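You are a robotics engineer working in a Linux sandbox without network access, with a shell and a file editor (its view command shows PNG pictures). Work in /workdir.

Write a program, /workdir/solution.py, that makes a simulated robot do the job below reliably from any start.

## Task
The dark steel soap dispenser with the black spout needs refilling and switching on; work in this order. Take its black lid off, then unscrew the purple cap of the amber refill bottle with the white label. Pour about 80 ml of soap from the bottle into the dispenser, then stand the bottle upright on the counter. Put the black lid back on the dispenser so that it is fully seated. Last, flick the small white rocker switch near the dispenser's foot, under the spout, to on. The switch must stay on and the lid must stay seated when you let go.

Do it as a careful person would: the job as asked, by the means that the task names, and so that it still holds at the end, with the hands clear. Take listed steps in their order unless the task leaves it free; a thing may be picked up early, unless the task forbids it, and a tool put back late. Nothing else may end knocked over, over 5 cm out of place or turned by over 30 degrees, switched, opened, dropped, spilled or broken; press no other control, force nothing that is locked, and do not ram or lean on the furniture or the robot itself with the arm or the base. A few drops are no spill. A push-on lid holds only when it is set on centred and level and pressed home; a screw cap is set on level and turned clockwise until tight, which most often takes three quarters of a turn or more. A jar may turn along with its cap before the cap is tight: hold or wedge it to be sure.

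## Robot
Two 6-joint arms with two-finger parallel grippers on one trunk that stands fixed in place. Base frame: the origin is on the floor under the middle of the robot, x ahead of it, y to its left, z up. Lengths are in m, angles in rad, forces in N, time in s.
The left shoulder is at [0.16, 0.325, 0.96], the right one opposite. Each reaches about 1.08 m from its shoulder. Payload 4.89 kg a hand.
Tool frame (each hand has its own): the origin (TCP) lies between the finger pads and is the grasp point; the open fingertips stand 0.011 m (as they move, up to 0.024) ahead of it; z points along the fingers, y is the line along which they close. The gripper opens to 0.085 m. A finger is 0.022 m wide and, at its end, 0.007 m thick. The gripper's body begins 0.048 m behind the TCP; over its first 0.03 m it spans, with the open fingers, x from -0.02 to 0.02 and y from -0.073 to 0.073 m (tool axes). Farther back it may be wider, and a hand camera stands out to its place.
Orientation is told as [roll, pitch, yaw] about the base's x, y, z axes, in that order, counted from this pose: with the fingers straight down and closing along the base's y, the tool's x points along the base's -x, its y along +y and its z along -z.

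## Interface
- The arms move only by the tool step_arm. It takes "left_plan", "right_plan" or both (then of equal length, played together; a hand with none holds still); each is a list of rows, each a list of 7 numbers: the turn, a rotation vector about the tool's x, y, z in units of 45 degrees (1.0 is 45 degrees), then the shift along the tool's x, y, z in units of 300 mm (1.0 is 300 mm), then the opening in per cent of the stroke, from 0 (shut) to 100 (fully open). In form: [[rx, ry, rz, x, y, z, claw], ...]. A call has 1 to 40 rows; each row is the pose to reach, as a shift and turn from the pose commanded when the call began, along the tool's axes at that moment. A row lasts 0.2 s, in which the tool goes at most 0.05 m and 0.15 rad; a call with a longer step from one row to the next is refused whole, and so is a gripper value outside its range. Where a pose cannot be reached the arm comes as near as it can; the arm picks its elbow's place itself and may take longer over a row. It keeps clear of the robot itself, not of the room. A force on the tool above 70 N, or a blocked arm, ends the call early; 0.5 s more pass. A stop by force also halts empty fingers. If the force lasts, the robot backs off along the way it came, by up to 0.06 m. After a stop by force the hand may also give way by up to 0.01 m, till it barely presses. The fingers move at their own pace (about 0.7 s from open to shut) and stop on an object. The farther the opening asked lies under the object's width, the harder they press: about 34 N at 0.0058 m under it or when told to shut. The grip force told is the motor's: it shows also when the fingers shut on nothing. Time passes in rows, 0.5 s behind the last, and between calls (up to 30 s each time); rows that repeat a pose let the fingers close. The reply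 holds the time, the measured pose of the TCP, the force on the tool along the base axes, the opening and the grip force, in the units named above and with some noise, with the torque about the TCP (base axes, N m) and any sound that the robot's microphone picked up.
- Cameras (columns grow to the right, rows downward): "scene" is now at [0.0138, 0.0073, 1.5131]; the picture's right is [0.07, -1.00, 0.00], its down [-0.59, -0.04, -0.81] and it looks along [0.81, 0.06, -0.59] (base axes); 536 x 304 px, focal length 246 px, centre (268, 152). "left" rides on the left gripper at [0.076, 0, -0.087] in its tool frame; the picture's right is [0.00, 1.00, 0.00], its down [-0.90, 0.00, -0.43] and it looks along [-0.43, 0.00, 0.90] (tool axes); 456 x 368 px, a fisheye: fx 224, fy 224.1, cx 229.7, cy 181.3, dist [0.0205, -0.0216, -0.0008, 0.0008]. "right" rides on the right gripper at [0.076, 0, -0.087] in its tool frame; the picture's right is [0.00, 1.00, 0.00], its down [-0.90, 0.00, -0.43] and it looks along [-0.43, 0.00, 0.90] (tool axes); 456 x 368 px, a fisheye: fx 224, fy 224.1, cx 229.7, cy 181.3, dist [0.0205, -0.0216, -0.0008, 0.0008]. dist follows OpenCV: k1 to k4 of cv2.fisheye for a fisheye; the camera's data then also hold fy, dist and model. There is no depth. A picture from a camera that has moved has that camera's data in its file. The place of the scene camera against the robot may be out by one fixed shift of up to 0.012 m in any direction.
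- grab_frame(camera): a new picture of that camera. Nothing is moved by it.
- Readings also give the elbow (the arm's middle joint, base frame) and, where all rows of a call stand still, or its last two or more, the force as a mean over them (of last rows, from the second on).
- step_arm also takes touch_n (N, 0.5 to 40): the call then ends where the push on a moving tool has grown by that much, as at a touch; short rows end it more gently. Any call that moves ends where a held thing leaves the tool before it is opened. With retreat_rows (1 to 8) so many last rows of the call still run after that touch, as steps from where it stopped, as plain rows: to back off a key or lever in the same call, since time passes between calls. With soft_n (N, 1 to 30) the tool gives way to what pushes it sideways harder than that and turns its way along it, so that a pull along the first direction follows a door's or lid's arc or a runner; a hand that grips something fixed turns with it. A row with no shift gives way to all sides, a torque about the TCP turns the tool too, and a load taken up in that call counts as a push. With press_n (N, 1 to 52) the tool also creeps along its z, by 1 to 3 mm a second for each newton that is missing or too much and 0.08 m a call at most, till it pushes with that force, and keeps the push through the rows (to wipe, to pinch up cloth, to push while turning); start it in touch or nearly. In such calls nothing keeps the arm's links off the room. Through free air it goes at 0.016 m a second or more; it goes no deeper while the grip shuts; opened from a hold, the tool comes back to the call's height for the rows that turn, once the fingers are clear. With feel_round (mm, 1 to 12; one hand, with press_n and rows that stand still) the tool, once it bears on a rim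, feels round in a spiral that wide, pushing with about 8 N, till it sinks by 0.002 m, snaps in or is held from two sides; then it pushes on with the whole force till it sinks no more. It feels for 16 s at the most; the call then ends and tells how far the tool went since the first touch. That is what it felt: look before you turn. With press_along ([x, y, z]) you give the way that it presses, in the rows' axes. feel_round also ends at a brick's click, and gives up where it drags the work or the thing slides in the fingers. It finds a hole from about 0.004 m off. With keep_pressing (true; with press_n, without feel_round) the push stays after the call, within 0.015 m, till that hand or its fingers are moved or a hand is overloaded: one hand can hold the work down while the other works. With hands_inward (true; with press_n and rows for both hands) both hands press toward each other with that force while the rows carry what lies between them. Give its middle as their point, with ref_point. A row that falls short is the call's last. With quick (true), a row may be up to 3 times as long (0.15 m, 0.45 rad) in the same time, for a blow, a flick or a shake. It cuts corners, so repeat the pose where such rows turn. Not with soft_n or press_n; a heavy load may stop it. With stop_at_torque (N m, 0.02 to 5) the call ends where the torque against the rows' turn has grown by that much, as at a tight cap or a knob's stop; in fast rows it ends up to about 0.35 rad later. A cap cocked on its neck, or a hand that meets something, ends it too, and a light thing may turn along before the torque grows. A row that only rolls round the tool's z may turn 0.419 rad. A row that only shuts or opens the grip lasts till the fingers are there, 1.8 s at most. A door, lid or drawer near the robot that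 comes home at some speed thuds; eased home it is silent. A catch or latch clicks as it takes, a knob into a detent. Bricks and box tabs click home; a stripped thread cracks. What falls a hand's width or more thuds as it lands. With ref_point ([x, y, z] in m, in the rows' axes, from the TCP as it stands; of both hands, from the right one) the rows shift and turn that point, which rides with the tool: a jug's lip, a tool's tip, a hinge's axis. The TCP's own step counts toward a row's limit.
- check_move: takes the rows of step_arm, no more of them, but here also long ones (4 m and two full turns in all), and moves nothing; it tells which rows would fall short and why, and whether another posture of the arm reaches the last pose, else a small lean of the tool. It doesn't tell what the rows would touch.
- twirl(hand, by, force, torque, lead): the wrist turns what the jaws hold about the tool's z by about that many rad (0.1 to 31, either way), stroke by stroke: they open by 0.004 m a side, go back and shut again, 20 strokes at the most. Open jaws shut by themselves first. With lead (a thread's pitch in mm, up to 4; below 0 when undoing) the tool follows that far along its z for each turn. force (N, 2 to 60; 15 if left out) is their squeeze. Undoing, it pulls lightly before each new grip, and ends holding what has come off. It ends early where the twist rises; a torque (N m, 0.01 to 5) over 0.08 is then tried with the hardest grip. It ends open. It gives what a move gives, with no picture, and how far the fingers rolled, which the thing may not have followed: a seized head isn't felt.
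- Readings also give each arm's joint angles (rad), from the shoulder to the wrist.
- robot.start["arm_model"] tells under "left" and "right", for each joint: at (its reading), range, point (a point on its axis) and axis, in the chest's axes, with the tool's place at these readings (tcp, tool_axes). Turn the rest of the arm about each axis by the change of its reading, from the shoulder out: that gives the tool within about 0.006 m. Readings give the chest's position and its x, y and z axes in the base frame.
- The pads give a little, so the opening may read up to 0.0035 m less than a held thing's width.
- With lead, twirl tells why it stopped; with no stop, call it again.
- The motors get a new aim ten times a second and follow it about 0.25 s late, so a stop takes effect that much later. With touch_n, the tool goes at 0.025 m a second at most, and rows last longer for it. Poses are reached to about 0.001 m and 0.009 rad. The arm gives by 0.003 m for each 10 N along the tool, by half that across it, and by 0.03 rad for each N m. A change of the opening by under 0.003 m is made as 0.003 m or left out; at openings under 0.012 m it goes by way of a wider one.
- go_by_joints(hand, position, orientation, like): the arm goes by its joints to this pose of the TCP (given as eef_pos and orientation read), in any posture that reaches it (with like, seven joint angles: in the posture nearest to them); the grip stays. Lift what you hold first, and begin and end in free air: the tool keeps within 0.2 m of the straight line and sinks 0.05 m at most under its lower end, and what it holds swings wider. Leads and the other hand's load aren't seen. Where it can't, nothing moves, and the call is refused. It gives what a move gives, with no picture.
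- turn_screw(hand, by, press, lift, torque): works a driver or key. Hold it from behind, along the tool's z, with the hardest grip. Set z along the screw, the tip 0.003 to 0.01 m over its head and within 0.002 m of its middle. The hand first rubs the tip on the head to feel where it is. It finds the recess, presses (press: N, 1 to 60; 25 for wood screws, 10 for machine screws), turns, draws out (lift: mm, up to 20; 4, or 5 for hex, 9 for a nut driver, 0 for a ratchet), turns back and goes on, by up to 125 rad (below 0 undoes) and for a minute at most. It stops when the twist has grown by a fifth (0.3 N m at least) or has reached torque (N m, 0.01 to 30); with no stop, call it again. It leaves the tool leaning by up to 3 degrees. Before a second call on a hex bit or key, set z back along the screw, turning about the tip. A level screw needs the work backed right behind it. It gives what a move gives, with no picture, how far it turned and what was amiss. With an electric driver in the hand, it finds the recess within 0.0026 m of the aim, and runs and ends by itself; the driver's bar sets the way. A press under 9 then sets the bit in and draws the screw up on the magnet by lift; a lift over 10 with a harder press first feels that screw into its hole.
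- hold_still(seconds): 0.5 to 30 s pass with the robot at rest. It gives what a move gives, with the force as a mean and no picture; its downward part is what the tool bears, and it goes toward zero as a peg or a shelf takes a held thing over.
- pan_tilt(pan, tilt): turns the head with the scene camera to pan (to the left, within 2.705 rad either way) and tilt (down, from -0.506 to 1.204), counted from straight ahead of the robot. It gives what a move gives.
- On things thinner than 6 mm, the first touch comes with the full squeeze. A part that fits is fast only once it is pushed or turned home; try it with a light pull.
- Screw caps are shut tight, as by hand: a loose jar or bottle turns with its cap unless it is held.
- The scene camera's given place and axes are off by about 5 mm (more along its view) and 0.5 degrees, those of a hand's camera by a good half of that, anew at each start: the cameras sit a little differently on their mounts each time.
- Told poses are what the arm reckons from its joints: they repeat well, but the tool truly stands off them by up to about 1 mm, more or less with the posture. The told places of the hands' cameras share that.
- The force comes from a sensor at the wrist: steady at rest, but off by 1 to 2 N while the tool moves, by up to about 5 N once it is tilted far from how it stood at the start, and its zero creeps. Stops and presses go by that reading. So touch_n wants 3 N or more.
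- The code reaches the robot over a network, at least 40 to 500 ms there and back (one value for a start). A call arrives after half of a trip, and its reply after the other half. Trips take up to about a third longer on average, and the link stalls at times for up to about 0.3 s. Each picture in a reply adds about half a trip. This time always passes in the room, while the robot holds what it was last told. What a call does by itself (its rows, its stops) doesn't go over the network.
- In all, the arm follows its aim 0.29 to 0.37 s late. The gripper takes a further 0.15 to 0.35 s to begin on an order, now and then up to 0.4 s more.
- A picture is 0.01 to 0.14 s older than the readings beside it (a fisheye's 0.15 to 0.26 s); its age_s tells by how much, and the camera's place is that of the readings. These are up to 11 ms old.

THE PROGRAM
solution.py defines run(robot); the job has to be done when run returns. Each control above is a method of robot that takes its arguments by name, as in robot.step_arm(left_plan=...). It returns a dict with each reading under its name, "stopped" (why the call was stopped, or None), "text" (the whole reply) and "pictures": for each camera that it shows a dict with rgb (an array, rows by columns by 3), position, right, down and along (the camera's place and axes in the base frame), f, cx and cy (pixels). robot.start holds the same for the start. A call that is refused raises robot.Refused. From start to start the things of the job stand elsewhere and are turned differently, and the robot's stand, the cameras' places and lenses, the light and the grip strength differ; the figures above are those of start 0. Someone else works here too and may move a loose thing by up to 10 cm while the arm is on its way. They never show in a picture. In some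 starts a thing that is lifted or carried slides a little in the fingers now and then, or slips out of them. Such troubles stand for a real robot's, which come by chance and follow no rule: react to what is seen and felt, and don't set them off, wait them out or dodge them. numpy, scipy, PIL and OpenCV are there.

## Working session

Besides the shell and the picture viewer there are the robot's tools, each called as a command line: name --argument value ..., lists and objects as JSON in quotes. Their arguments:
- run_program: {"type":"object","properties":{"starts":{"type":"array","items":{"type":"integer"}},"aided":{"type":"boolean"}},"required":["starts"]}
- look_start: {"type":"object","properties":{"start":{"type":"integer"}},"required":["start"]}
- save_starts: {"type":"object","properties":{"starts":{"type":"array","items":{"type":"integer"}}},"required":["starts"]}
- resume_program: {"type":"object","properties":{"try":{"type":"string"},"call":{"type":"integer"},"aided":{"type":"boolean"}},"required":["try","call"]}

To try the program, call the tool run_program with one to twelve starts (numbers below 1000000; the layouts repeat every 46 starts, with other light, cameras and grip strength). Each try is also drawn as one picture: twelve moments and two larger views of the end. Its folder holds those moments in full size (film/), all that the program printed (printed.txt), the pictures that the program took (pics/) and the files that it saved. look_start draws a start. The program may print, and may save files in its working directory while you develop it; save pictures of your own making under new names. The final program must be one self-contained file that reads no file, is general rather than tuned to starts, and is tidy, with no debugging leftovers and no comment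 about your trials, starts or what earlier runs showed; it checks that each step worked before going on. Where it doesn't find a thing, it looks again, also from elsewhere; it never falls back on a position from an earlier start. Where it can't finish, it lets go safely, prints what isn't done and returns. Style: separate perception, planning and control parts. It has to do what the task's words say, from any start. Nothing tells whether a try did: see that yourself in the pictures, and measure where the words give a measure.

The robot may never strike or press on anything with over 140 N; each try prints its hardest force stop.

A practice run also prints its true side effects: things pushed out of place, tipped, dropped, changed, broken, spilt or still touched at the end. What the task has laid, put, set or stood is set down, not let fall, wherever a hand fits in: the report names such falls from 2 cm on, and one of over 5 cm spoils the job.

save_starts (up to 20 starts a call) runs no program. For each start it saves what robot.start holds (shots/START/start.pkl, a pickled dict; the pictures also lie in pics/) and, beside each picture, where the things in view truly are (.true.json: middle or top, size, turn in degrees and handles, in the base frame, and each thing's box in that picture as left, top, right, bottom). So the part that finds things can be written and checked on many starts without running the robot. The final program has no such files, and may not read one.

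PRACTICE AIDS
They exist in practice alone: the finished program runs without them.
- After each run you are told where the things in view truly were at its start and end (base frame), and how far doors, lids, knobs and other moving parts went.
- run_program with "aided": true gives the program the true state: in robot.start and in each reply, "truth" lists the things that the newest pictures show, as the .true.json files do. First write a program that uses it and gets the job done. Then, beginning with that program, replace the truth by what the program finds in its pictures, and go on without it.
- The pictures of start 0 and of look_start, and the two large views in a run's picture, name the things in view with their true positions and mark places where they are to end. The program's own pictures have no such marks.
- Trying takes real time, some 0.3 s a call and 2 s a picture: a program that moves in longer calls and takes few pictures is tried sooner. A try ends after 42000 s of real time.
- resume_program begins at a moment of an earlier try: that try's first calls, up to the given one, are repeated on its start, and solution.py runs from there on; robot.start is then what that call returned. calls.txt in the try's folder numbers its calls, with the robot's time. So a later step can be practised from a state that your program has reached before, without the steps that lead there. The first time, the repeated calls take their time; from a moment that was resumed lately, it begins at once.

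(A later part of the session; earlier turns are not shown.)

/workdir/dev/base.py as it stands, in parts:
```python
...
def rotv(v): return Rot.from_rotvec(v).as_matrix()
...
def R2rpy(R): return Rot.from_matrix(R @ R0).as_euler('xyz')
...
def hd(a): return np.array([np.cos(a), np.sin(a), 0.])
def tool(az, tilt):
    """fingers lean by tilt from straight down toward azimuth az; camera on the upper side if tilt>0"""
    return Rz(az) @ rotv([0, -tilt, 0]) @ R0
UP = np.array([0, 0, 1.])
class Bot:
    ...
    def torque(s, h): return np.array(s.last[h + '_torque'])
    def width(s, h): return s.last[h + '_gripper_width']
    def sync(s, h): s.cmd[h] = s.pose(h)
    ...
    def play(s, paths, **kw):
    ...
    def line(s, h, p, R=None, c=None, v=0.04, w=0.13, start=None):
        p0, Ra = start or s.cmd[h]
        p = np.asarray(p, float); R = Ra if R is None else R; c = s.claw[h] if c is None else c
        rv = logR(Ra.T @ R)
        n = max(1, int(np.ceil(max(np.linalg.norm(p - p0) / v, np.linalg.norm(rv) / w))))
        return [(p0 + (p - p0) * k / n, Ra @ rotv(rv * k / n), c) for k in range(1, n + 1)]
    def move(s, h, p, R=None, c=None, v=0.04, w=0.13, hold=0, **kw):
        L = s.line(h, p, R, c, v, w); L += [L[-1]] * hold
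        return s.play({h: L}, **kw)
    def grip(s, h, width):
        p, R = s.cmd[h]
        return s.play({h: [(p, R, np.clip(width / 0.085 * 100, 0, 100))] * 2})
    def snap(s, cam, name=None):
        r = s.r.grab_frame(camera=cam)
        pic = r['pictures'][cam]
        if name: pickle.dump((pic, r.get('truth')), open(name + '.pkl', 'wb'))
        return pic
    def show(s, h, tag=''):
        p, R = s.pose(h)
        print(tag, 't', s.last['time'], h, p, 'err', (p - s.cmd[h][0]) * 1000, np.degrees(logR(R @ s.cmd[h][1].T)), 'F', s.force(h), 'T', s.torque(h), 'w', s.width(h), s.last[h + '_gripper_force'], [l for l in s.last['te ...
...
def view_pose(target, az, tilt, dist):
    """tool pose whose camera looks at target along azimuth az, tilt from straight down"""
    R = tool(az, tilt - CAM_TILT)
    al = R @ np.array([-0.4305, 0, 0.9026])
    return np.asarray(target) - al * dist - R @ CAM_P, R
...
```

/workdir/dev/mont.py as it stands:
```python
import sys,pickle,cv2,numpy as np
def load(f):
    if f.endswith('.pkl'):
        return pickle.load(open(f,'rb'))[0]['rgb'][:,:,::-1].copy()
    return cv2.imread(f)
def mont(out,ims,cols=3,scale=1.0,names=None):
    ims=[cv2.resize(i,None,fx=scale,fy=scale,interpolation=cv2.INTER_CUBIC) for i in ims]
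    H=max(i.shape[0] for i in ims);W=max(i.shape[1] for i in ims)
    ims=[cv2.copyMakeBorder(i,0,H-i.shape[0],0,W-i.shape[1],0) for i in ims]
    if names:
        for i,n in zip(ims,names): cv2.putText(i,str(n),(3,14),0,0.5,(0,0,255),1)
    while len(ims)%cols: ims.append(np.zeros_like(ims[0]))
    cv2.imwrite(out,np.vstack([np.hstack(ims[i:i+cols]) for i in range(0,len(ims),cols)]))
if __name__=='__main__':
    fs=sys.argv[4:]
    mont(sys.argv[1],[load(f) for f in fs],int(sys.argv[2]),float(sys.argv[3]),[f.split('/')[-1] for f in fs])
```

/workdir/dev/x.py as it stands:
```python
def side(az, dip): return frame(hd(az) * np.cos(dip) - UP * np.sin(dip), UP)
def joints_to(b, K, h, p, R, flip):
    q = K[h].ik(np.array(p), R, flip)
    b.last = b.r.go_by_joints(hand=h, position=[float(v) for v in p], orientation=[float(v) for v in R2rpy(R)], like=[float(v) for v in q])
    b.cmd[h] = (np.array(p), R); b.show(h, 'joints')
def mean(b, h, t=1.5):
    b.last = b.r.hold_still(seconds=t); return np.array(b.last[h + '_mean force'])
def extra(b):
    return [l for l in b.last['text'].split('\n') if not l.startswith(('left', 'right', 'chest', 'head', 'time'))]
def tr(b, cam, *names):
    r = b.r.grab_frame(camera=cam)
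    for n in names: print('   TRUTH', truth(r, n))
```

resume_program --try "005_start8" --call 57 --aided true

```text
start 8: the program ran to its end; ended at 115 s after 31 calls; force stops 0; side effects: soap dispenser was pushed out of place; picture: runs/006_start8/film.png
truly, at the start (base frame, m): sensor soap dispenser middle [0.722, 0.099, 0.961], turned -59.0 degrees; soap refill bottle middle [0.801, -0.17, 0.974], turned 153.0 degrees; counter top [1.03, -0.38, 0.875], turned 180.0 degrees; bottle cap middle [0.801, -0.17, 1.068], turned 153.0 degrees
truly, at the end (base frame, m): sensor soap dispenser middle [0.756, 0.212, 0.961], turned -113.0 degrees; soap refill bottle middle [0.801, -0.17, 0.974], turned 153.0 degrees; counter top [1.03, -0.38, 0.875], turned 180.0 degrees; dispenser switch middle [0.751, 0.214, 0.905], turned to -9.0 degrees (shut -9.0, open 9.0); dispenser lid middle [0.79, 0.197, 1.032], turned -114.0 degrees; bottle cap middle [0.801, -0.17, 1.068], turned 153.0 degrees; water jug middle [0.832, 0.428, 0.945], turned 20.0 degrees; comb middle [0.943, -0.08, 0.877], turned -90.0 degrees; care chest top drawer middle [0.852, 0.2, 0.77], slid to 0.0 (shut 0.0, open 0.36); hairbrush middle [1.006, 0.005, 0.895], turned -90.0 degrees; flosser hose middle [1.055, 0.36, 0.895]; flosser wand middle [1.148, 0.357, 1.035], turned -90.0 degrees; reading glasses middle [0.99, -0.26, 0.896], turned -85.0 degrees; flosser dial middle [1.119, 0.375, 0.902], turned to 0.0 degrees (shut 0.0, open 160.0); hair dryer middle [1.145, 0.123, 0.914], turned -90.0 degrees
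truly, parts that move: care chest top drawer slides from 0 (shut) to 360 (open) mm: 0 at the start, 0 to 0 on the way, 0 at the end; care chest middle drawer slides from 0 (shut) to 360 (open) mm: 0 at the start, 0 to 0 on the way, 0 at the end; dispenser switch turns from -9 (shut) to 9 (open) degrees: -9 at the start, -9 to -9 on the way, -9 at the end; flosser dial turns from 0 (shut) to 160 (open) degrees: 0 at the start, 0 to 0 on the way, 0 at the end
0.0667 34.4 []
push5 t 92.6 left [0.7555 0.1181 1.0544] err [ 0.6418 -0.1516  8.9   ] [-0.0501 -0.1541 -0.0138] F [-1.6  0.4 17.7] T [0.01 0.04 0.03] w 0.0667 35.0 ['heard: snap']
push6 t 93.9 left [0.7555 0.1181 1.0545] err [ 0.6418 -0.1516 10.5   ] [-0.0751 -0.2312 -0.0139] F [-0.9 -1.9 19.3] T [0.01 0.11 0.03] w 0.0667 34.6 []
push7 t 95.2 left [0.7555 0.1181 1.0544] err [ 0.6418 -0.1516 11.9   ] [-0.0241 -0.2052 -0.0139] F [-1.5  0.4 23.1] T [0.05 0.13 0.03] w 0.0667 34.9 []
push8 t 96.4 left [0.7554 0.1181 1.0544] err [ 0.5418 -0.1516 13.4   ] [-0.0228 -0.3333  0.1005] F [-1.3 -1.7 24.5] T [0.03 0.13 0.1 ] w 0.0667 34.5 []
push9 t 97.7 left [0.7555 0.1181 1.0544] err [ 0.6418 -0.1516 14.9   ] [-0.0223 -0.3333  0.2724] F [-1.6  0.7 28.5] T [0.03 0.16 0.22] w 0.0667 34.5 []
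push10 t 99.0 left [0.7555 0.1181 1.0544] err [ 0.6418 -0.1516 16.4   ] [-0.0206 -0.4615  0.3866] F [-2.   0.9 30.2] T [0.02 0.15 0.25] w 0.0667 34.6 []
push11 t 100.3 left [0.7555 0.1181 1.0544] err [ 0.6418 -0.1516 17.9   ] [-0.0705 -0.4878  0.6156] F [-2.3  1.3 34.1] T [-0.02  0.14  0.36] w 0.0667 35.0 []
push12 t 101.6 left [0.7555 0.1181 1.0544] err [ 0.6418 -0.1516 19.4   ] [-0.0429 -0.5388  0.9019] F [-2.2  1.  35.9] T [0.02 0.18 0.57] w 0.0667 34.6 []
push13 t 102.9 left [0.7556 0.1182 1.0544] err [ 0.7418 -0.0516 20.9   ] [-0.0429 -0.5388  0.9019] F [-2.3  0.8 40. ] T [0.07 0.18 0.56] w 0.0667 35.5 []
   TRUTH {'name': 'dispenser lid', 'centre': [0.755, 0.118, 1.032], 'size': [0.07, 0.056, 0.014], 'yaw': -63.0, 'tilt': 0, 'foot_top_z': [1.025, 1.039]}
lifted t 106.0 left [0.7557 0.1185 1.0585] err [ 0.8418  0.2484 -1.5   ] [ 0.0501  0.1541 -0.0138] F [-0.4  0.  -4. ] T [ 0.01 -0.11 -0.01] w 0.0667 34.3 []
   TRUTH {'name': 'dispenser lid', 'centre': [0.755, 0.119, 1.036], 'size': [0.07, 0.056, 0.014], 'yaw': -64.0, 'tilt': 2, 'foot_top_z': [1.028, 1.044]}
   TRUTH {'name': 'sensor soap dispenser', 'centre': [0.724, 0.103, 0.964], 'size': [0.072, 0.141, 0.172], 'yaw': -64.0, 'tilt': 2, 'foot_top_z': [0.875, 1.052]}
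down t 110.4 left [0.7861 0.1981 1.0556] err [ 1.2418 -0.1516  8.6   ] [-0.2002 -0.4752  0.3109] F [ 2.3 -1.2 11.7] T [0.03 0.01 0.02] w 0.0667 34.3 []
   TRUTH {'name': 'dispenser lid', 'centre': [0.786, 0.199, 1.033], 'size': [0.07, 0.056, 0.014], 'yaw': -114.0, 'tilt': 2, 'foot_top_z': [1.026, 1.041]}
   TRUTH {'name': 'sensor soap dispenser', 'centre': [0.753, 0.213, 0.961], 'size': [0.072, 0.141, 0.172], 'yaw': -113.0, 'tilt': 2, 'foot_top_z': [0.873, 1.049]}
```

```bash
cd /workdir/dev && head -12 ../runs/006_start8/printed.txt | cut -c1-420; cat > e4.py <<'EOF'
def run(robot):
    b = Bot(robot)
    bc = np.array([0.801, -0.17, 0.875]); st = np.array([0.71, -0.04, 0.875])
    b.move('left', [0.6, 0.25, 1.22], tool(0, 0))
    az = np.radians(30); R = side(az, np.radians(8)); H = 0.08
    b.move('right', [0.58, -0.1, 1.0]); b.move('right', bc + UP * H - 0.16 * R[:, 2], R, hold=1); b.snap('right', 'd0')
    b.move('right', bc + UP * H - 0.08 * R[:, 2], R, hold=1); b.snap('right', 'd1')
    b.move('right', bc + UP * H, v=0.02, hold=1); b.snap('right', 'd2')
    f0 = mean(b, 'right', 2)
    b.grip('right', 0); b.show('right', 'gripped')
    b.move('right', bc + UP * (H + 0.012), v=0.005); print('weight', mean(b, 'right', 2) - f0, mean(b, 'right', 2) - f0); b.snap('right', 'd3')
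    b.move('right', st + UP * (H + 0.012), v=0.02); b.move('right', st + UP * (H - 0.001), v=0.004, hold=2); b.show('right', 'down')
    tr(b, 'right', 'soap refill bottle', 'bottle cap')
    b.move('left', st + UP * 0.25, hold=1); b.snap('left', 'd4'); b.show('left')
    b.move('left', st + UP * 0.207, v=0.01, hold=1); b.snap('right', 'd5'); b.show('left')
    b.grip('left', 0.045); b.snap('right', 'd6')
    for k in range(3):
        b.last = robot.twirl(hand='left', by=-7.0, force=30, torque=2.0, lead=-3.0); print(b.last['text']); b.sync('left'); b.claw['left'] = b.width('left') / 0.085 * 100
        tr(b, 'right', 'soap refill bottle', 'bottle cap'); b.snap('right', f'd{7+k}')
        if b.last['left_gripper_force'] > 3: break
EOF
cat base.py kin.py x.py e4.py > ../solution.py
```

```text
dict_keys(['stopped', 'text', 'time', 'left_eef_pos', 'left_orientation', 'left_wrist_force', 'left_torque', 'left_gripper_width', 'left_gripper_force', 'left_joint angles', 'left_elbow', 'right_eef_pos', 'right_orientation', 'right_wrist_force', 'right_torque', 'right_gripper_width', 'right_gripper_force', 'right_joint angles', 'right_elbow', 'chest position', 'chest axes', 'head pan, tilt', 'taken', 'truth', 'pictu
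gripped t 80.7 left [0.7395 0.2806 0.9002] err [0.5 0.6 0.2] [ 0.0501  0.1541 -0.0138] F [-0.1  0.   0.5] T [ 0.01 -0.01  0.  ] w 0.0677 38.5 []
 t 86.0 left [0.7549 0.1185 1.0556] err [0.0418 0.2484 0.6   ] [-0.052   0.1021 -0.0137] F [ 0.8 -0.8  2.4] T [-0.02 -0.03  0.02] w 0.0667 34.7 []
   TRUTH {'name': 'dispenser lid', 'centre': [0.754, 0.118, 1.034], 'size': [0.07, 0.056, 0.014], 'yaw': -63.0, 'tilt': 0, 'foot_top_z': [1.027, 1.041]}
push1 t 87.4 left [0.755  0.1185 1.0555] err [0.1418 0.2484 4.    ] [-0.052   0.1021 -0.0137] F [ 0.2 -0.2  8.2] T [-0.02  0.02  0.01] w 0.0667 34.7 []
push2 t 88.7 left [0.755  0.1184 1.0555] err [0.1418 0.1484 5.5   ] [-0.1021 -0.052  -0.0137] F [ 0.   0.1 10.4] T [-0.03  0.05  0.01] w 0.0667 34.7 []
push3 t 90.0 left [0.7551 0.1184 1.0554] err [0.2418 0.1484 6.9   ] [-0.0501 -0.1541 -0.0138] F [-0.2 -0.1 13.9] T [0.02 0.05 0.02] w 0.0667 34.3 []
push4 t 91.3 left [0.7553 0.1183 1.0554] err [0.4418 0.0484 8.4   ] [-0.0501 -0.1541 -0.0138] F [ 0.1  0.1 15.5] T [-0.01  0.09  0.01] w 0.0667 34.4 []
push5 t 92.6 left [0.7555 0.1181 1.0544] err [ 0.6418 -0.1516  8.9   ] [-0.0501 -0.1541 -0.0138] F [-1.6  0.4 17.7] T [0.01 0.04 0.03] w 0.0667 35.0 ['heard: snap']
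push6 t 93.9 left [0.7555 0.1181 1.0545] err [ 0.6418 -0.1516 10.5   ] [-0.0751 -0.2312 -0.0139] F [-0.9 -1.9 19.3] T [0.01 0.11 0.03] w 0.0667 34.6 []
push7 t 95.2 left [0.7555 0.1181 1.0544] err [ 0.6418 -0.1516 11.9   ] [-0.0241 -0.2052 -0.0139] F [-1.5  0.4 23.1] T [0.05 0.13 0.03] w 0.0667 34.9 []
push8 t 96.4 left [0.7554 0.1181 1.0544] err [ 0.5418 -0.1516 13.4   ] [-0.0228 -0.3333  0.1005] F [-1.3 -1.7 24.5] T [0.03 0.13 0.1 ] w 0.0667 34.5 []
```

resume_program --try "005_start8" --call 57 --aided true

```text
start 8: the program ran to its end; ended at 128 s after 26 calls; force stops 0; side effects: soap refill is still touched; soap refill/cap is still touched; picture: runs/007_start8/film.png
truly, at the start (base frame, m): sensor soap dispenser middle [0.722, 0.099, 0.961], turned -59.0 degrees; soap refill bottle middle [0.801, -0.17, 0.974], turned 153.0 degrees; counter top [1.03, -0.38, 0.875], turned 180.0 degrees; bottle cap middle [0.801, -0.17, 1.068], turned 153.0 degrees
truly, at the end (base frame, m): sensor soap dispenser middle [0.721, 0.101, 0.961], turned -63.0 degrees; soap refill bottle middle [0.71, -0.039, 0.974], turned 153.0 degrees; counter top [1.03, -0.38, 0.875], turned 180.0 degrees; dispenser switch middle [0.717, 0.098, 0.905], turned to -9.0 degrees (shut -9.0, open 9.0); bottle cap middle [0.71, -0.039, 1.077], turned 103.0 degrees; comb middle [0.943, -0.08, 0.877], turned -90.0 degrees; hairbrush middle [1.006, 0.005, 0.895], turned -90.0 degrees; dispenser lid middle [0.739, 0.28, 0.882], turned -63.0 degrees; care chest top drawer middle [0.852, 0.2, 0.77], slid to 0.0 (shut 0.0, open 0.36); reading glasses middle [0.99, -0.26, 0.896], turned -85.0 degrees; makeup chest top drawer middle [0.852, -0.4, 0.77],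 slid to 0.0 (shut 0.0, open 0.36); care chest middle drawer middle [0.853, 0.2, 0.621], slid to 0.0 (shut 0.0, open 0.36); roller switch middle [1.113, -0.21, 0.898], turned to -9.0 degrees (shut -9.0, open 9.0)
truly, parts that move: dispenser switch turns from -9 (shut) to 9 (open) degrees: -9 at the start, -9 to -9 on the way, -9 at the end; care chest top drawer slides from 0 (shut) to 360 (open) mm: 0 at the start, 0 to 0 on the way, 0 at the end; makeup chest top drawer slides from 0 (shut) to 360 (open) mm: 0 at the start, 0 to 0 on the way, 0 at the end; makeup chest middle drawer slides from 0 (shut) to 360 (open) mm: 0 at the start, 0 to 0 on the way, 0 at the end; roller switch turns from -9 (shut) to 9 (open) degrees: -9 at the start, -9 to -9 on the way, -9 at the end; care chest middle drawer slides from 0 (shut) to 360 (open) mm: 0 at the start, 0 to 0 on the way, 0 at the end
gripped t 86.5 right [ 0.8014 -0.1699  0.955 ] err [0.4 0.1 0. ] [-0.0762  0.0996  0.0008] F [-0.4  3.4 -1.5] T [ 0.09 -0.19 -0.35] w 0.0634 38.5 []
weight [ 0.19  0.23 -1.82] [ 0.23  0.24 -1.85]
down t 97.3 right [ 0.7099 -0.04    0.9549] err [-0.1  0.   0.9] [-0.0972  0.0873  0.0025] F [-0.1  2.9  1.5] T [ 0.06 -0.18 -0.35] w 0.0634 38.3 []
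   TRUTH {'name': 'soap refill bottle', 'centre': [0.71, -0.039, 0.974], 'size': [0.066, 0.066, 0.198], 'yaw': 153.0, 'tilt': 0, 'foot_top_z': [0.875, 1.073]}
   TRUTH {'name': 'bottle cap', 'centre': [0.71, -0.039, 1.069], 'size': [0.034, 0.034, 0.016], 'yaw': 153.0, 'tilt': 0, 'foot_top_z': [1.06, 1.077]}
 t 100.0 left [ 0.7097 -0.0399  1.1253] err [-0.3  0.1  0.3] [-0.      0.1719 -0.    ] F [-0.3  0.5  0.4] T [-0.09 -0.01  0.  ] w 0.0848 0.0 []
 t 102.0 left [ 0.7095 -0.04    1.0816] err [-0.5  0.  -0.4] [-0.      0.1146 -0.    ] F [-0.2  0.3  0.3] T [-0.04 -0.01  0.01] w 0.0848 0.1 []
time: 127.4
left_eef_pos: [0.7098, -0.0398, 1.0905]
left_orientation: [0.009, 0.005, 2.265]
left_wrist_force: [0.0, 0.0, -0.2]
left_torque: [-0.02, -0.01, -0.02]
left_gripper_width: 0.0327
left_gripper_force: 38.1
left_joint angles: [0.443, 0.778, 0.0, 0.613, 1.393, 1.56, 2.709]
left_elbow: [0.3269, 0.2861, 1.263]
right_eef_pos: [0.7095, -0.0401, 0.9549]
right_orientation: [0.007, 1.428, -2.611]
right_wrist_force: [0.0, 3.0, -1.2]
right_torque: [0.08, -0.08, -0.28]
right_gripper_width: 0.0634
right_gripper_force: 38.7
right_joint angles: [0.267, 0.499, 0.0, 1.745, 0.527, -1.318, -0.038]
right_elbow: [0.255, -0.3589, 1.333]
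chest position: [-0.0, -0.0, 0.9599]
chest axes: [[1.0, 0.0, 0.0], [0.0, 1.0, 0.0], [0.0, 0.0, 1.0]]
head pan, tilt: [0.026, 0.517]
fingers rolled: -5.411
strokes: 3
stopped: it has come off its thread and is still held
   TRUTH {'name': 'soap refill bottle', 'centre': [0.71, -0.039, 0.974], 'size': [0.066, 0.066, 0.198], 'yaw': 153.0, 'tilt': 0, 'foot_top_z': [0.875, 1.073]}
   TRUTH {'name': 'bottle cap', 'centre': [0.71, -0.039, 1.077], 'size': [0.034, 0.034, 0.016], 'yaw': 103.0, 'tilt': 0, 'foot_top_z': [1.069, 1.085]}
```

```bash
cd /workdir/dev && tail -2 ../runs/007_start8/calls.txt; cat > e5.py <<'EOF'
def run(robot):
    b = Bot(robot); b.claw['left'] = 0; b.claw['right'] = 0
    c = np.array([0.7549, 0.1183, 0.875]); st = np.array([0.71, -0.04, 0.875]); H = 0.08
    b.move('left', b.cmd['left'][0] + UP * 0.03, v=0.01); b.snap('right', 'e0')
    b.move('left', [0.70, 0.0, 1.15]); b.move('left', [0.70, 0.36, 1.15], tool(0, 0)); b.move('left', [0.70, 0.36, 0.92])
    b.move('left', [0.70, 0.36, 0.88], v=0.005, touch_n=3); b.show('left', 'cap down'); b.grip('left', 0.06); b.move('left', [0.70, 0.36, 1.15]); b.grip('left', 0.085)
    p, Rv = view_pose(c + UP * 0.17, np.radians(-45), np.radians(55), 0.22); b.move('left', p, Rv)
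    az = np.radians(45); R = side(az, np.radians(8)); d = hd(az + np.pi / 2)
    b.move('right', st + UP * (H + 0.02), v=0.01)
    def pose(deg, back):
        th = np.radians(deg); Q = rotv(-hd(az) * th)
        m = c + UP * (0.15 + 0.047 + 0.05 * max(0, np.cos(th))) - d * (0.008 + back)
        return m - Q @ (UP * (0.198 - H)), Q @ R
    def go(deg, back, t=2, w=0.08, pic=False):
        b.move('right', *pose(deg, back), v=0.02, w=w); b.r.hold_still(seconds=0.5)
        f = mean(b, 'right', t); print('W', deg, b.last['time'], *f, *b.torque('right'), *R2rpy(b.cmd['right'][1]), extra(b))
        if pic: b.snap('right', f'e_r{deg}'); b.snap('left', f'e_l{deg}')
    go(0, 0.14, pic=True); go(20, 0.12); go(40, 0.08); go(50, 0.05); go(60, 0.02, pic=True); go(66, 0.0)
    for deg in (70, 74, 77, 80, 82, 84, 86, 88, 90):
        go(deg, 0, 1.5, w=0.02, pic=deg in (80, 86, 90))
        for i in range(2):
            f = mean(b, 'right', 1.5); print('  w', deg, b.last['time'], *f, extra(b))
    go(66, 0, w=0.05); go(60, 0.02); go(50, 0.05); go(40, 0.08); go(20, 0.12); go(0, 0.14)
    b.snap('right', 'e_r00'); b.snap('left', 'e_l00')
    tr(b, 'right', 'soap refill bottle')
EOF
cat base.py kin.py x.py e5.py > ../solution.py
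```

```text
82 127.4 s grab_frame
83 127.5 s grab_frame
```

resume_program --try "007_start8" --call 83 --aided true

```text
start 8: the program ran to its end; ended at 289 s after 105 calls; force stops 0; side effects: soap refill is still touched; picture: runs/008_start8/film.png
truly, at the start (base frame, m): sensor soap dispenser middle [0.722, 0.099, 0.961], turned -59.0 degrees; soap refill bottle middle [0.801, -0.17, 0.974], turned 153.0 degrees; counter top [1.03, -0.38, 0.875], turned 180.0 degrees; bottle cap middle [0.801, -0.17, 1.068], turned 153.0 degrees
truly, at the end (base frame, m): sensor soap dispenser middle [0.721, 0.101, 0.961], turned -63.0 degrees; soap refill bottle middle [0.859, 0.014, 1.023], turned 168.0 degrees; counter top [1.03, -0.38, 0.875], turned 180.0 degrees; dispenser switch middle [0.717, 0.098, 0.905], turned to -9.0 degrees (shut -9.0, open 9.0); comb middle [0.943, -0.08, 0.877], turned -90.0 degrees; hairbrush middle [1.006, 0.005, 0.895], turned -90.0 degrees; dispenser lid middle [0.739, 0.28, 0.882], turned -63.0 degrees; care chest top drawer middle [0.852, 0.2, 0.77], slid to 0.0 (shut 0.0, open 0.36); bottle cap middle [0.698, 0.359, 0.883], turned -26.0 degrees; reading glasses middle [0.99, -0.26, 0.896], turned -85.0 degrees; water jug middle [0.832, 0.428, 0.945], turned 20.0 degrees; heated roller middle [1.185, -0.075, 0.95], turned 180.0 degrees; roller switch middle [1.113, -0.21, 0.898], turned to -9.0 degrees (shut -9.0, open 9.0); hair dryer middle [1.145, 0.123, 0.914], turned -90.0 degrees; heated roller middle [1.185, -0.14, 0.95], turned 180.0 degrees; roller set lid middle [1.213, -0.14, 0.972], turned to -0.0 degrees (shut 0.0, open 100.0)
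truly, parts that move: dispenser switch turns from -9 (shut) to 9 (open) degrees: -9 at the start, -9 to -9 on the way, -9 at the end; care chest top drawer slides from 0 (shut) to 360 (open) mm: 0 at the start, 0 to 0 on the way, 0 at the end; makeup chest top drawer slides from 0 (shut) to 360 (open) mm: 0 at the start, 0 to 0 on the way, 0 at the end; makeup chest middle drawer slides from 0 (shut) to 360 (open) mm: 0 at the start, 0 to 0 on the way, 0 at the end; roller switch turns from -9 (shut) to 9 (open) degrees: -9 at the start, -9 to -9 on the way, -9 at the end; care chest middle drawer slides from 0 (shut) to 360 (open) mm: 0 at the start, 0 to 0 on the way, 0 at the end; flosser dial turns from 0 (shut) to 160 (open) degrees: 0 at the start, 0 to 0 on the way, 0 at the end; roller set lid turns from 0 (shut) to 100 (open) degrees: -0 at the start, -0 to -0 on the way, -0 at the end
W 60 174.2 0.41 3.72 -2.94 0.16 -0.09 -0.31 1.490616959662968 0.5179890971924914 -0.9462782317482902 []
W 66 179.2 0.43 3.47 -2.9 0.16 -0.09 -0.31 1.508911591643628 0.41455024341020463 -0.9380425511575841 []
W 70 184.6 0.43 3.72 -2.88 0.16 -0.1 -0.34 1.5201847194235396 0.3455259900884413 -0.933858188362026 []
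  w 70 186.7 0.44 3.7 -2.9 []
  w 70 188.7 0.43 3.68 -2.9 []
W 74 193.3 0.3 3.68 -2.92 0.18 -0.1 -0.33 1.5309102473206544 0.2764632059248566 -0.9305741296607224 []
  w 74 195.4 0.27 3.67 -2.94 []
  w 74 197.4 0.26 3.66 -2.95 []
W 77 202.7 0.4 3.72 -2.69 0.15 -0.07 -0.34 1.538676734870007 0.2246465899238681 -0.9286478390052053 []
  w 77 204.8 0.39 3.74 -2.69 []
  w 77 206.8 0.37 3.79 -2.66 []
W 80 211.2 0.51 4.02 -2.75 0.17 -0.09 -0.31 1.5462612784020604 0.17281718183581907 -0.927149940528794 []
  w 80 213.4 0.48 4.06 -2.73 []
  w 80 215.4 0.44 4.07 -2.73 []
W 82 219.8 0.47 4.01 -3.16 0.18 -0.11 -0.36 1.5512393167658731 0.1382587374202664 -0.9263786680130954 []
  w 82 221.8 0.47 4.0 -3.14 []
  w 82 223.9 0.48 4.03 -3.15 []
W 84 228.1 0.44 4.03 -2.68 0.17 -0.1 -0.35 1.5561696876056488 0.10369694272589003 -0.925783566233257 []
  w 84 230.1 0.44 4.05 -2.67 []
  w 84 232.2 0.43 4.04 -2.66 []
W 86 236.4 0.4 3.55 -2.63 0.14 -0.06 -0.32 1.5610647027576556 0.06913266329148038 -0.9253610267927191 []
  w 86 238.6 0.4 3.54 -2.63 []
  w 86 240.6 0.4 3.52 -2.64 []
W 88 244.9 0.41 4.02 -2.93 0.17 -0.14 -0.35 1.5659363332807792 0.03456674052173492 -0.9251085091543877 []
  w 88 246.9 0.39 4.02 -2.91 []
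  w 88 249.0 0.38 4.01 -2.91 []
W 90 253.2 0.29 3.77 -3.17 0.16 -0.12 -0.36 1.570796326794897 2.220446049250313e-16 -0.925024503556995 []
  w 90 255.4 0.3 3.78 -3.14 []
  w 90 257.5 0.3 3.8 -3.1 []
W 66 263.6 0.32 3.86 -2.49 0.13 -0.04 -0.35 1.5089115916436278 0.41455024341020486 -0.9380425511575843 []
W 60 268.3 0.19 3.72 -2.59 0.14 -0.07 -0.35 1.490616959662968 0.5179890971924914 -0.9462782317482904 []
W 50 273.1 0.38 4.07 -2.55 0.1 -0.06 -0.37 1.4545427935475836 0.6899933388925885 -0.9668434141511112 []
W 40 278.1 0.19 4.06 -2.72 0.1 -0.05 -0.39 1.4064325748574065 0.861145375094126 -1.0006534848456814 []
W 20 283.4 0.18 3.92 -2.02 0.03 -0.03 -0.31 1.2055756734953162 1.1959054816573427 -1.1752775343795656 []
W 0 288.6 0.52 3.88 -2.12 0.01 0.0 -0.29 1.5543122344752192e-15 1.4311699866353504 -2.356194490192343 []
   TRUTH {'name': 'soap refill bottle', 'centre': [0.859, 0.014, 1.023], 'size': [0.066, 0.066, 0.198], 'yaw': 168.0, 'tilt': 0, 'foot_top_z': [0.924, 1.123]}
```

```bash
cd /workdir; R=runs/008_start8; head -9 $R/printed.txt | cut -c1-120; python3 - <<'EOF'
import sys
sys.path.insert(0,'dev')
from mont import *
R='runs/008_start8/'
N=['e_r0','e_r60','e_r86','e_r90','e_l0','e_l60','e_l80','e_l90']
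mont('v/a.png',[load(R+n+'.pkl')[::-1,::-1].copy() if '_l' in n else load(R+n+'.pkl') for n in N]+[load('runs/007_start8/'+n+'.pkl') for n in ('d0','d1','d5','d4')],4,1.0,N+['d0','d1','d5','d4'])
EOF
```

```text
STOPPED stopped in row 7 (left hand): the force on the tool changed by as much as was asked; the commanded pose now lies
cap down t 138.4 left [0.699  0.3599 0.899 ] err [0. 0. 0.] [0. 0. 0.] F [0.  0.5 1.5] T [-0.04 -0.04  0.  ] w 0.0327 37
W 0 153.5 0.51 3.86 -2.29 0.05 -0.03 -0.26 -2.220446049250313e-16 1.4311699866353504 -2.356194490192345 []
W 20 159.0 0.26 3.93 -2.51 0.08 -0.02 -0.29 1.2055756734953165 1.1959054816573427 -1.1752775343795654 []
W 40 164.3 0.43 3.71 -2.37 0.11 -0.04 -0.35 1.4064325748574067 0.8611453750941256 -1.0006534848456816 []
W 50 169.2 0.44 3.66 -2.65 0.1 0.0 -0.3 1.4545427935475832 0.6899933388925885 -0.9668434141511112 []
W 60 174.2 0.41 3.72 -2.94 0.16 -0.09 -0.31 1.490616959662968 0.5179890971924914 -0.9462782317482902 []
W 66 179.2 0.43 3.47 -2.9 0.16 -0.09 -0.31 1.508911591643628 0.41455024341020463 -0.9380425511575841 []
W 70 184.6 0.43 3.72 -2.88 0.16 -0.1 -0.34 1.5201847194235396 0.3455259900884413 -0.933858188362026 []
```

View /workdir/v/a.png

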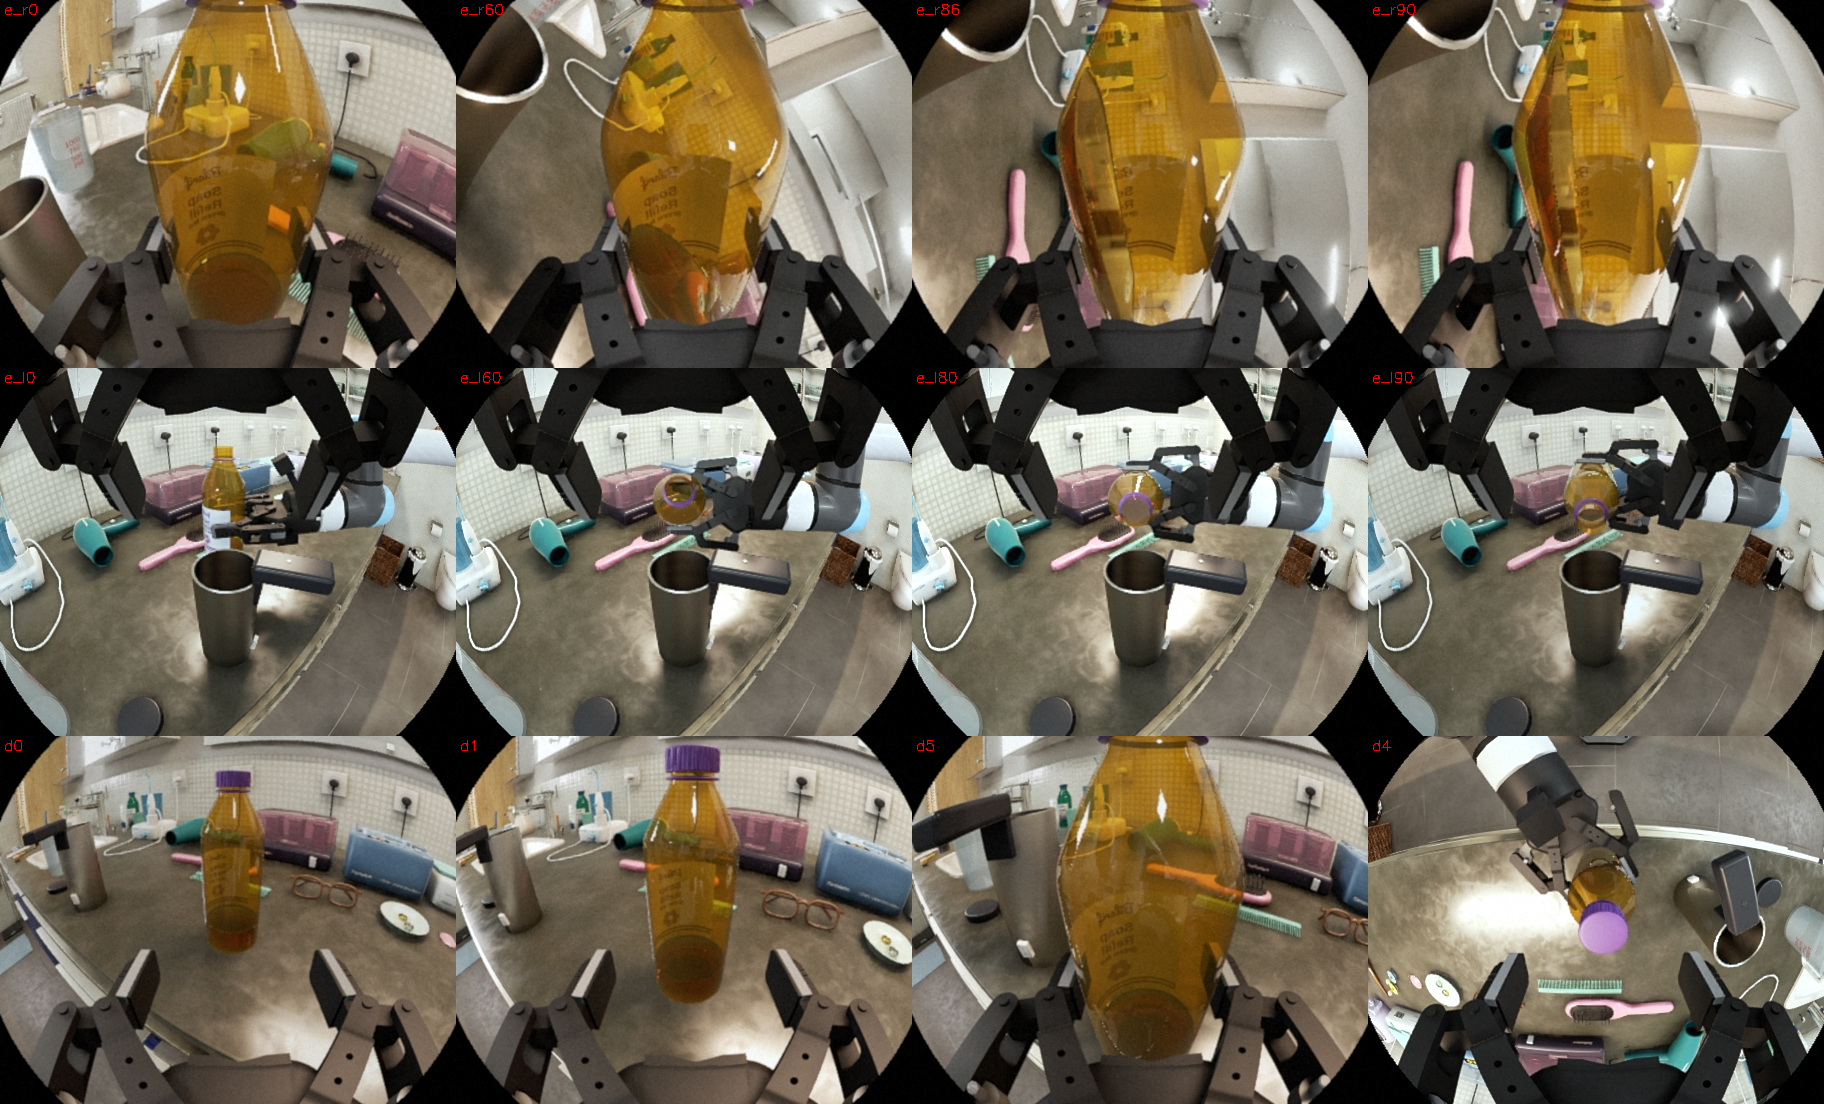

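```bash
cd /workdir/dev && cat > e6.py <<'EOF'
def run(robot):
    b = Bot(robot); b.claw['right'] = 0
    c = np.array([0.7549, 0.1183, 0.875]); st = np.array([0.71, -0.04, 0.875]); H = 0.08
    az = np.radians(45); R = side(az, np.radians(8)); d = hd(az + np.pi / 2)
    def pose(deg, back):
        th = np.radians(deg); Q = rotv(-hd(az) * th)
        m = c + UP * (0.15 + 0.042 + 0.05 * max(0, np.cos(th))) - d * (0.0 + back)
        return m - Q @ (UP * (0.198 - H)), Q @ R
    def path(*w):
        L = []; cur = b.cmd['right']
        for x in w:
            x = pose(*x); L += b.line('right', *x, v=0.025, w=0.14, start=cur); cur = x
        b.play({'right': L + [L[-1]]})
    def weigh(n=10):
        F = []
        p, Rr = b.cmd['right']
        for i in range(n):
            b.play({'right': [(p + UP * 0.004, Rr, 0), (p, Rr, 0)]}); F.append(mean(b, 'right', 0.7))
        F = np.array(F); print('WEIGH', b.last['time'], F[:, 2], F.mean(0), F.std(0))
    p, Rv = view_pose(c + UP * 0.17, np.radians(-50), np.radians(70), 0.24); b.move('left', p, Rv)
    def look(tag):
        b.snap('right', 'f_r' + tag); b.snap('left', 'f_l' + tag)
        p, Rr = b.cmd['right']
        b.move('right', c + [-0.03, -0.15, H + 0.06], hold=1); b.snap('left', 'f_m' + tag); b.move('right', p)
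    look('0'); weigh()
    for deg in (93, 96, 99, 102, 106, 112):
        path((40, 0.08), (60, 0.02), (88, 0))
        f = mean(b, 'right', 1); print('pre', f)
        b.move('right', *pose(deg, 0), w=0.07)
        for i in range(8):
            f = mean(b, 'right', 0.5); print('  w', deg, b.last['time'], f, extra(b))
            if i == 0: b.snap('left', f'f_p{deg}'); b.snap('right', f'f_q{deg}')
        path((88, 0), (60, 0.02), (40, 0.08), (0, 0.14)); look(str(deg)); weigh()
EOF
cat base.py kin.py x.py e6.py > ../solution.py; tail -1 ../runs/008_start8/calls.txt
```

```text
188 288.9 s grab_frame
```

resume_program --try "008_start8" --call 188 --aided true

```text
start 8: the program ran to its end; ended at 588 s after 260 calls; force stops 0; side effects: soap refill is still touched; picture: runs/009_start8/film.png
truly, at the start (base frame, m): sensor soap dispenser middle [0.722, 0.099, 0.961], turned -59.0 degrees; soap refill bottle middle [0.801, -0.17, 0.974], turned 153.0 degrees; counter top [1.03, -0.38, 0.875], turned 180.0 degrees; bottle cap middle [0.801, -0.17, 1.068], turned 153.0 degrees
truly, at the end (base frame, m): sensor soap dispenser middle [0.721, 0.101, 0.961], turned -63.0 degrees; soap refill bottle middle [0.852, 0.018, 1.018], turned 179.0 degrees; counter top [1.03, -0.38, 0.875], turned 180.0 degrees; dispenser switch middle [0.717, 0.098, 0.905], turned to -9.0 degrees (shut -9.0, open 9.0); comb middle [0.943, -0.08, 0.877], turned -90.0 degrees; hairbrush middle [1.006, 0.005, 0.895], turned -90.0 degrees; dispenser lid middle [0.739, 0.28, 0.882], turned -63.0 degrees; bottle cap middle [0.699, 0.36, 0.883], turned -26.0 degrees; care chest top drawer middle [0.852, 0.2, 0.77], slid to 0.0 (shut 0.0, open 0.36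); water jug middle [0.832, 0.428, 0.945], turned 20.0 degrees; reading glasses middle [0.99, -0.26, 0.896], turned -85.0 degrees; heated roller middle [1.185, -0.075, 0.95], turned 180.0 degrees; hair dryer middle [1.145, 0.123, 0.914], turned -90.0 degrees; roller switch middle [1.113, -0.21, 0.898], turned to -9.0 degrees (shut -9.0, open 9.0); heated roller middle [1.185, -0.14, 0.95], turned 180.0 degrees; roller set lid middle [1.213, -0.14, 0.972], turned to -0.0 degrees (shut 0.0, open 100.0)
truly, parts that move: dispenser switch turns from -9 (shut) to 9 (open) degrees: -9 at the start, -9 to -9 on the way, -9 at the end; care chest top drawer slides from 0 (shut) to 360 (open) mm: 0 at the start, 0 to 0 on the way, 0 at the end; makeup chest top drawer slides from 0 (shut) to 360 (open) mm: 0 at the start, 0 to 0 on the way, 0 at the end; care chest middle drawer slides from 0 (shut) to 360 (open) mm: 0 at the start, 0 to 0 on the way, 0 at the end; roller switch turns from -9 (shut) to 9 (open) degrees: -9 at the start, -9 to -9 on the way, -9 at the end; flosser dial turns from 0 (shut) to 160 (open) degrees: 0 at the start, 0 to 0 on the way, 0 at the end; roller set lid turns from 0 (shut) to 100 (open) degrees: -0 at the start, -0 to -0 on the way, -0 at the end
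 4.03 -3.16] []
  w 93 325.6 [ 0.45  4.04 -3.16] []
  w 93 326.6 [ 0.48  4.03 -3.14] []
  w 93 327.7 [ 0.53  4.02 -3.13] []
  w 93 328.7 [ 0.54  4.01 -3.12] []
  w 93 329.8 [ 0.53  4.04 -3.13] []
WEIGH 360.2 [-1.83 -1.7  -2.3  -2.07 -2.1  -2.   -2.29 -2.17 -2.44 -1.86] [ 0.578  3.789 -2.076] [0.1369 0.0864 0.2219]
pre [ 0.39  3.88 -2.86]
  w 96 367.2 [ 0.45  4.28 -2.85] []
  w 96 368.4 [ 0.42  4.25 -2.83] []
  w 96 369.4 [ 0.44  4.24 -2.83] []
  w 96 370.5 [ 0.47  4.26 -2.83] []
  w 96 371.6 [ 0.45  4.27 -2.85] []
  w 96 372.6 [ 0.46  4.26 -2.83] []
  w 96 373.6 [ 0.46  4.23 -2.87] []
  w 96 374.7 [ 0.47  4.22 -2.86] []
WEIGH 405.1 [-1.9  -1.76 -2.14 -1.96 -2.12 -2.19 -1.7  -2.39 -1.97 -2.26] [ 0.305  3.771 -2.039] [0.0737 0.1758 0.2085]
pre [ 0.47  3.67 -2.82]
  w 99 412.3 [ 0.44  4.03 -2.72] []
  w 99 413.6 [ 0.43  4.02 -2.61] []
  w 99 414.6 [ 0.47  4.02 -2.57] []
  w 99 415.7 [ 0.46  4.02 -2.58] []
  w 99 416.8 [ 0.42  4.02 -2.57] []
  w 99 417.9 [ 0.38  4.05 -2.61] []
  w 99 418.9 [ 0.37  4.02 -2.6 ] []
  w 99 420.0 [ 0.39  4.01 -2.58] []
WEIGH 450.5 [-1.72 -1.57 -1.79 -1.85 -1.94 -1.88 -1.82 -2.1  -2.16 -2.  ] [ 0.18   3.741 -1.883] [0.1038 0.1183 0.167 ]
pre [ 0.18  4.15 -2.52]
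  w 102 457.9 [ 0.25  3.94 -2.8 ] []
  w 102 459.1 [ 0.22  3.94 -2.68] []
  w 102 460.2 [ 0.2   3.93 -2.66] []
  w 102 461.2 [ 0.19  3.92 -2.63] []
  w 102 462.3 [ 0.21  3.91 -2.65] []
  w 102 463.3 [ 0.23  3.9  -2.66] []
  w 102 464.4 [ 0.22  3.89 -2.68] []
  w 102 465.4 [ 0.22  3.86 -2.64] []
WEIGH 496.1 [-1.61 -1.6  -1.74 -1.75 -1.95 -2.02 -1.72 -1.63 -1.71 -1.6 ] [ 0.266  3.808 -1.733] [0.153  0.113  0.1384]
pre [ 0.04  3.64 -2.38]
  w 106 503.7 [ 0.1   4.05 -2.6 ] []
  w 106 505.1 [ 0.12  4.06 -2.49] []
  w 106 506.1 [ 0.13  4.05 -2.48] []
  w 106 507.2 [ 0.13  4.09 -2.45] []
  w 106 508.2 [ 0.14  4.09 -2.42] []
  w 106 509.3 [ 0.13  4.11 -2.42] []
  w 106 510.4 [ 0.13  4.09 -2.4 ] []
  w 106 511.4 [ 0.11  4.12 -2.39] []
WEIGH 542.1 [-1.24 -1.47 -1.49 -1.38 -1.5  -1.2  -1.35 -1.66 -1.37 -1.06] [ 0.513  3.926 -1.372] [0.163  0.1714 0.1636]
pre [ 0.45  4.02 -2.14]
  w 112 549.9 [ 0.33  4.1  -2.29] []
  w 112 551.1 [ 0.28  4.08 -2.23] []
  w 112 552.3 [ 0.28  4.1  -2.25] []
  w 112 553.4 [ 0.26  4.08 -2.23] []
  w 112 554.4 [ 0.24  4.09 -2.24] []
  w 112 555.5 [ 0.25  4.12 -2.21] []
  w 112 556.5 [ 0.23  4.14 -2.22] []
  w 112 557.6 [ 0.23  4.12 -2.21] []
WEIGH 588.4 [-1.03 -1.06 -1.52 -1.16 -1.19 -1.17 -0.94 -1.18 -1.33 -1.17] [ 0.379  3.819 -1.175] [0.1523 0.114  0.1527]
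```

```bash
cd /workdir; R=runs/009_start8; head -2 $R/printed.txt | cut -c1-170; python3 - <<'EOF'
import sys
sys.path.insert(0,'dev')
from mont import *
R='runs/009_start8/'
T=['0','96','99','102','106','112']
A=[load(R+f'f_r{t}.pkl')[180:340,130:330] for t in T]
B=[load(R+f'f_m{t}.pkl')[::-1,::-1][110:270,190:390] for t in T]
C=[load(R+f'f_p{t}.pkl')[::-1,::-1][100:260,130:330] for t in ['93']+T[1:]]
mont('v/a.png',A+B+C,6,1.55,T*3)
EOF
```

```text
WEIGH 315.3 [-2.25 -2.02 -2.2  -2.01 -1.84 -2.21 -2.23 -2.14 -2.04 -2.  ] [ 0.49   3.917 -2.094] [0.2485 0.1762 0.1259]
pre [ 0.32  4.3  -2.91]
```

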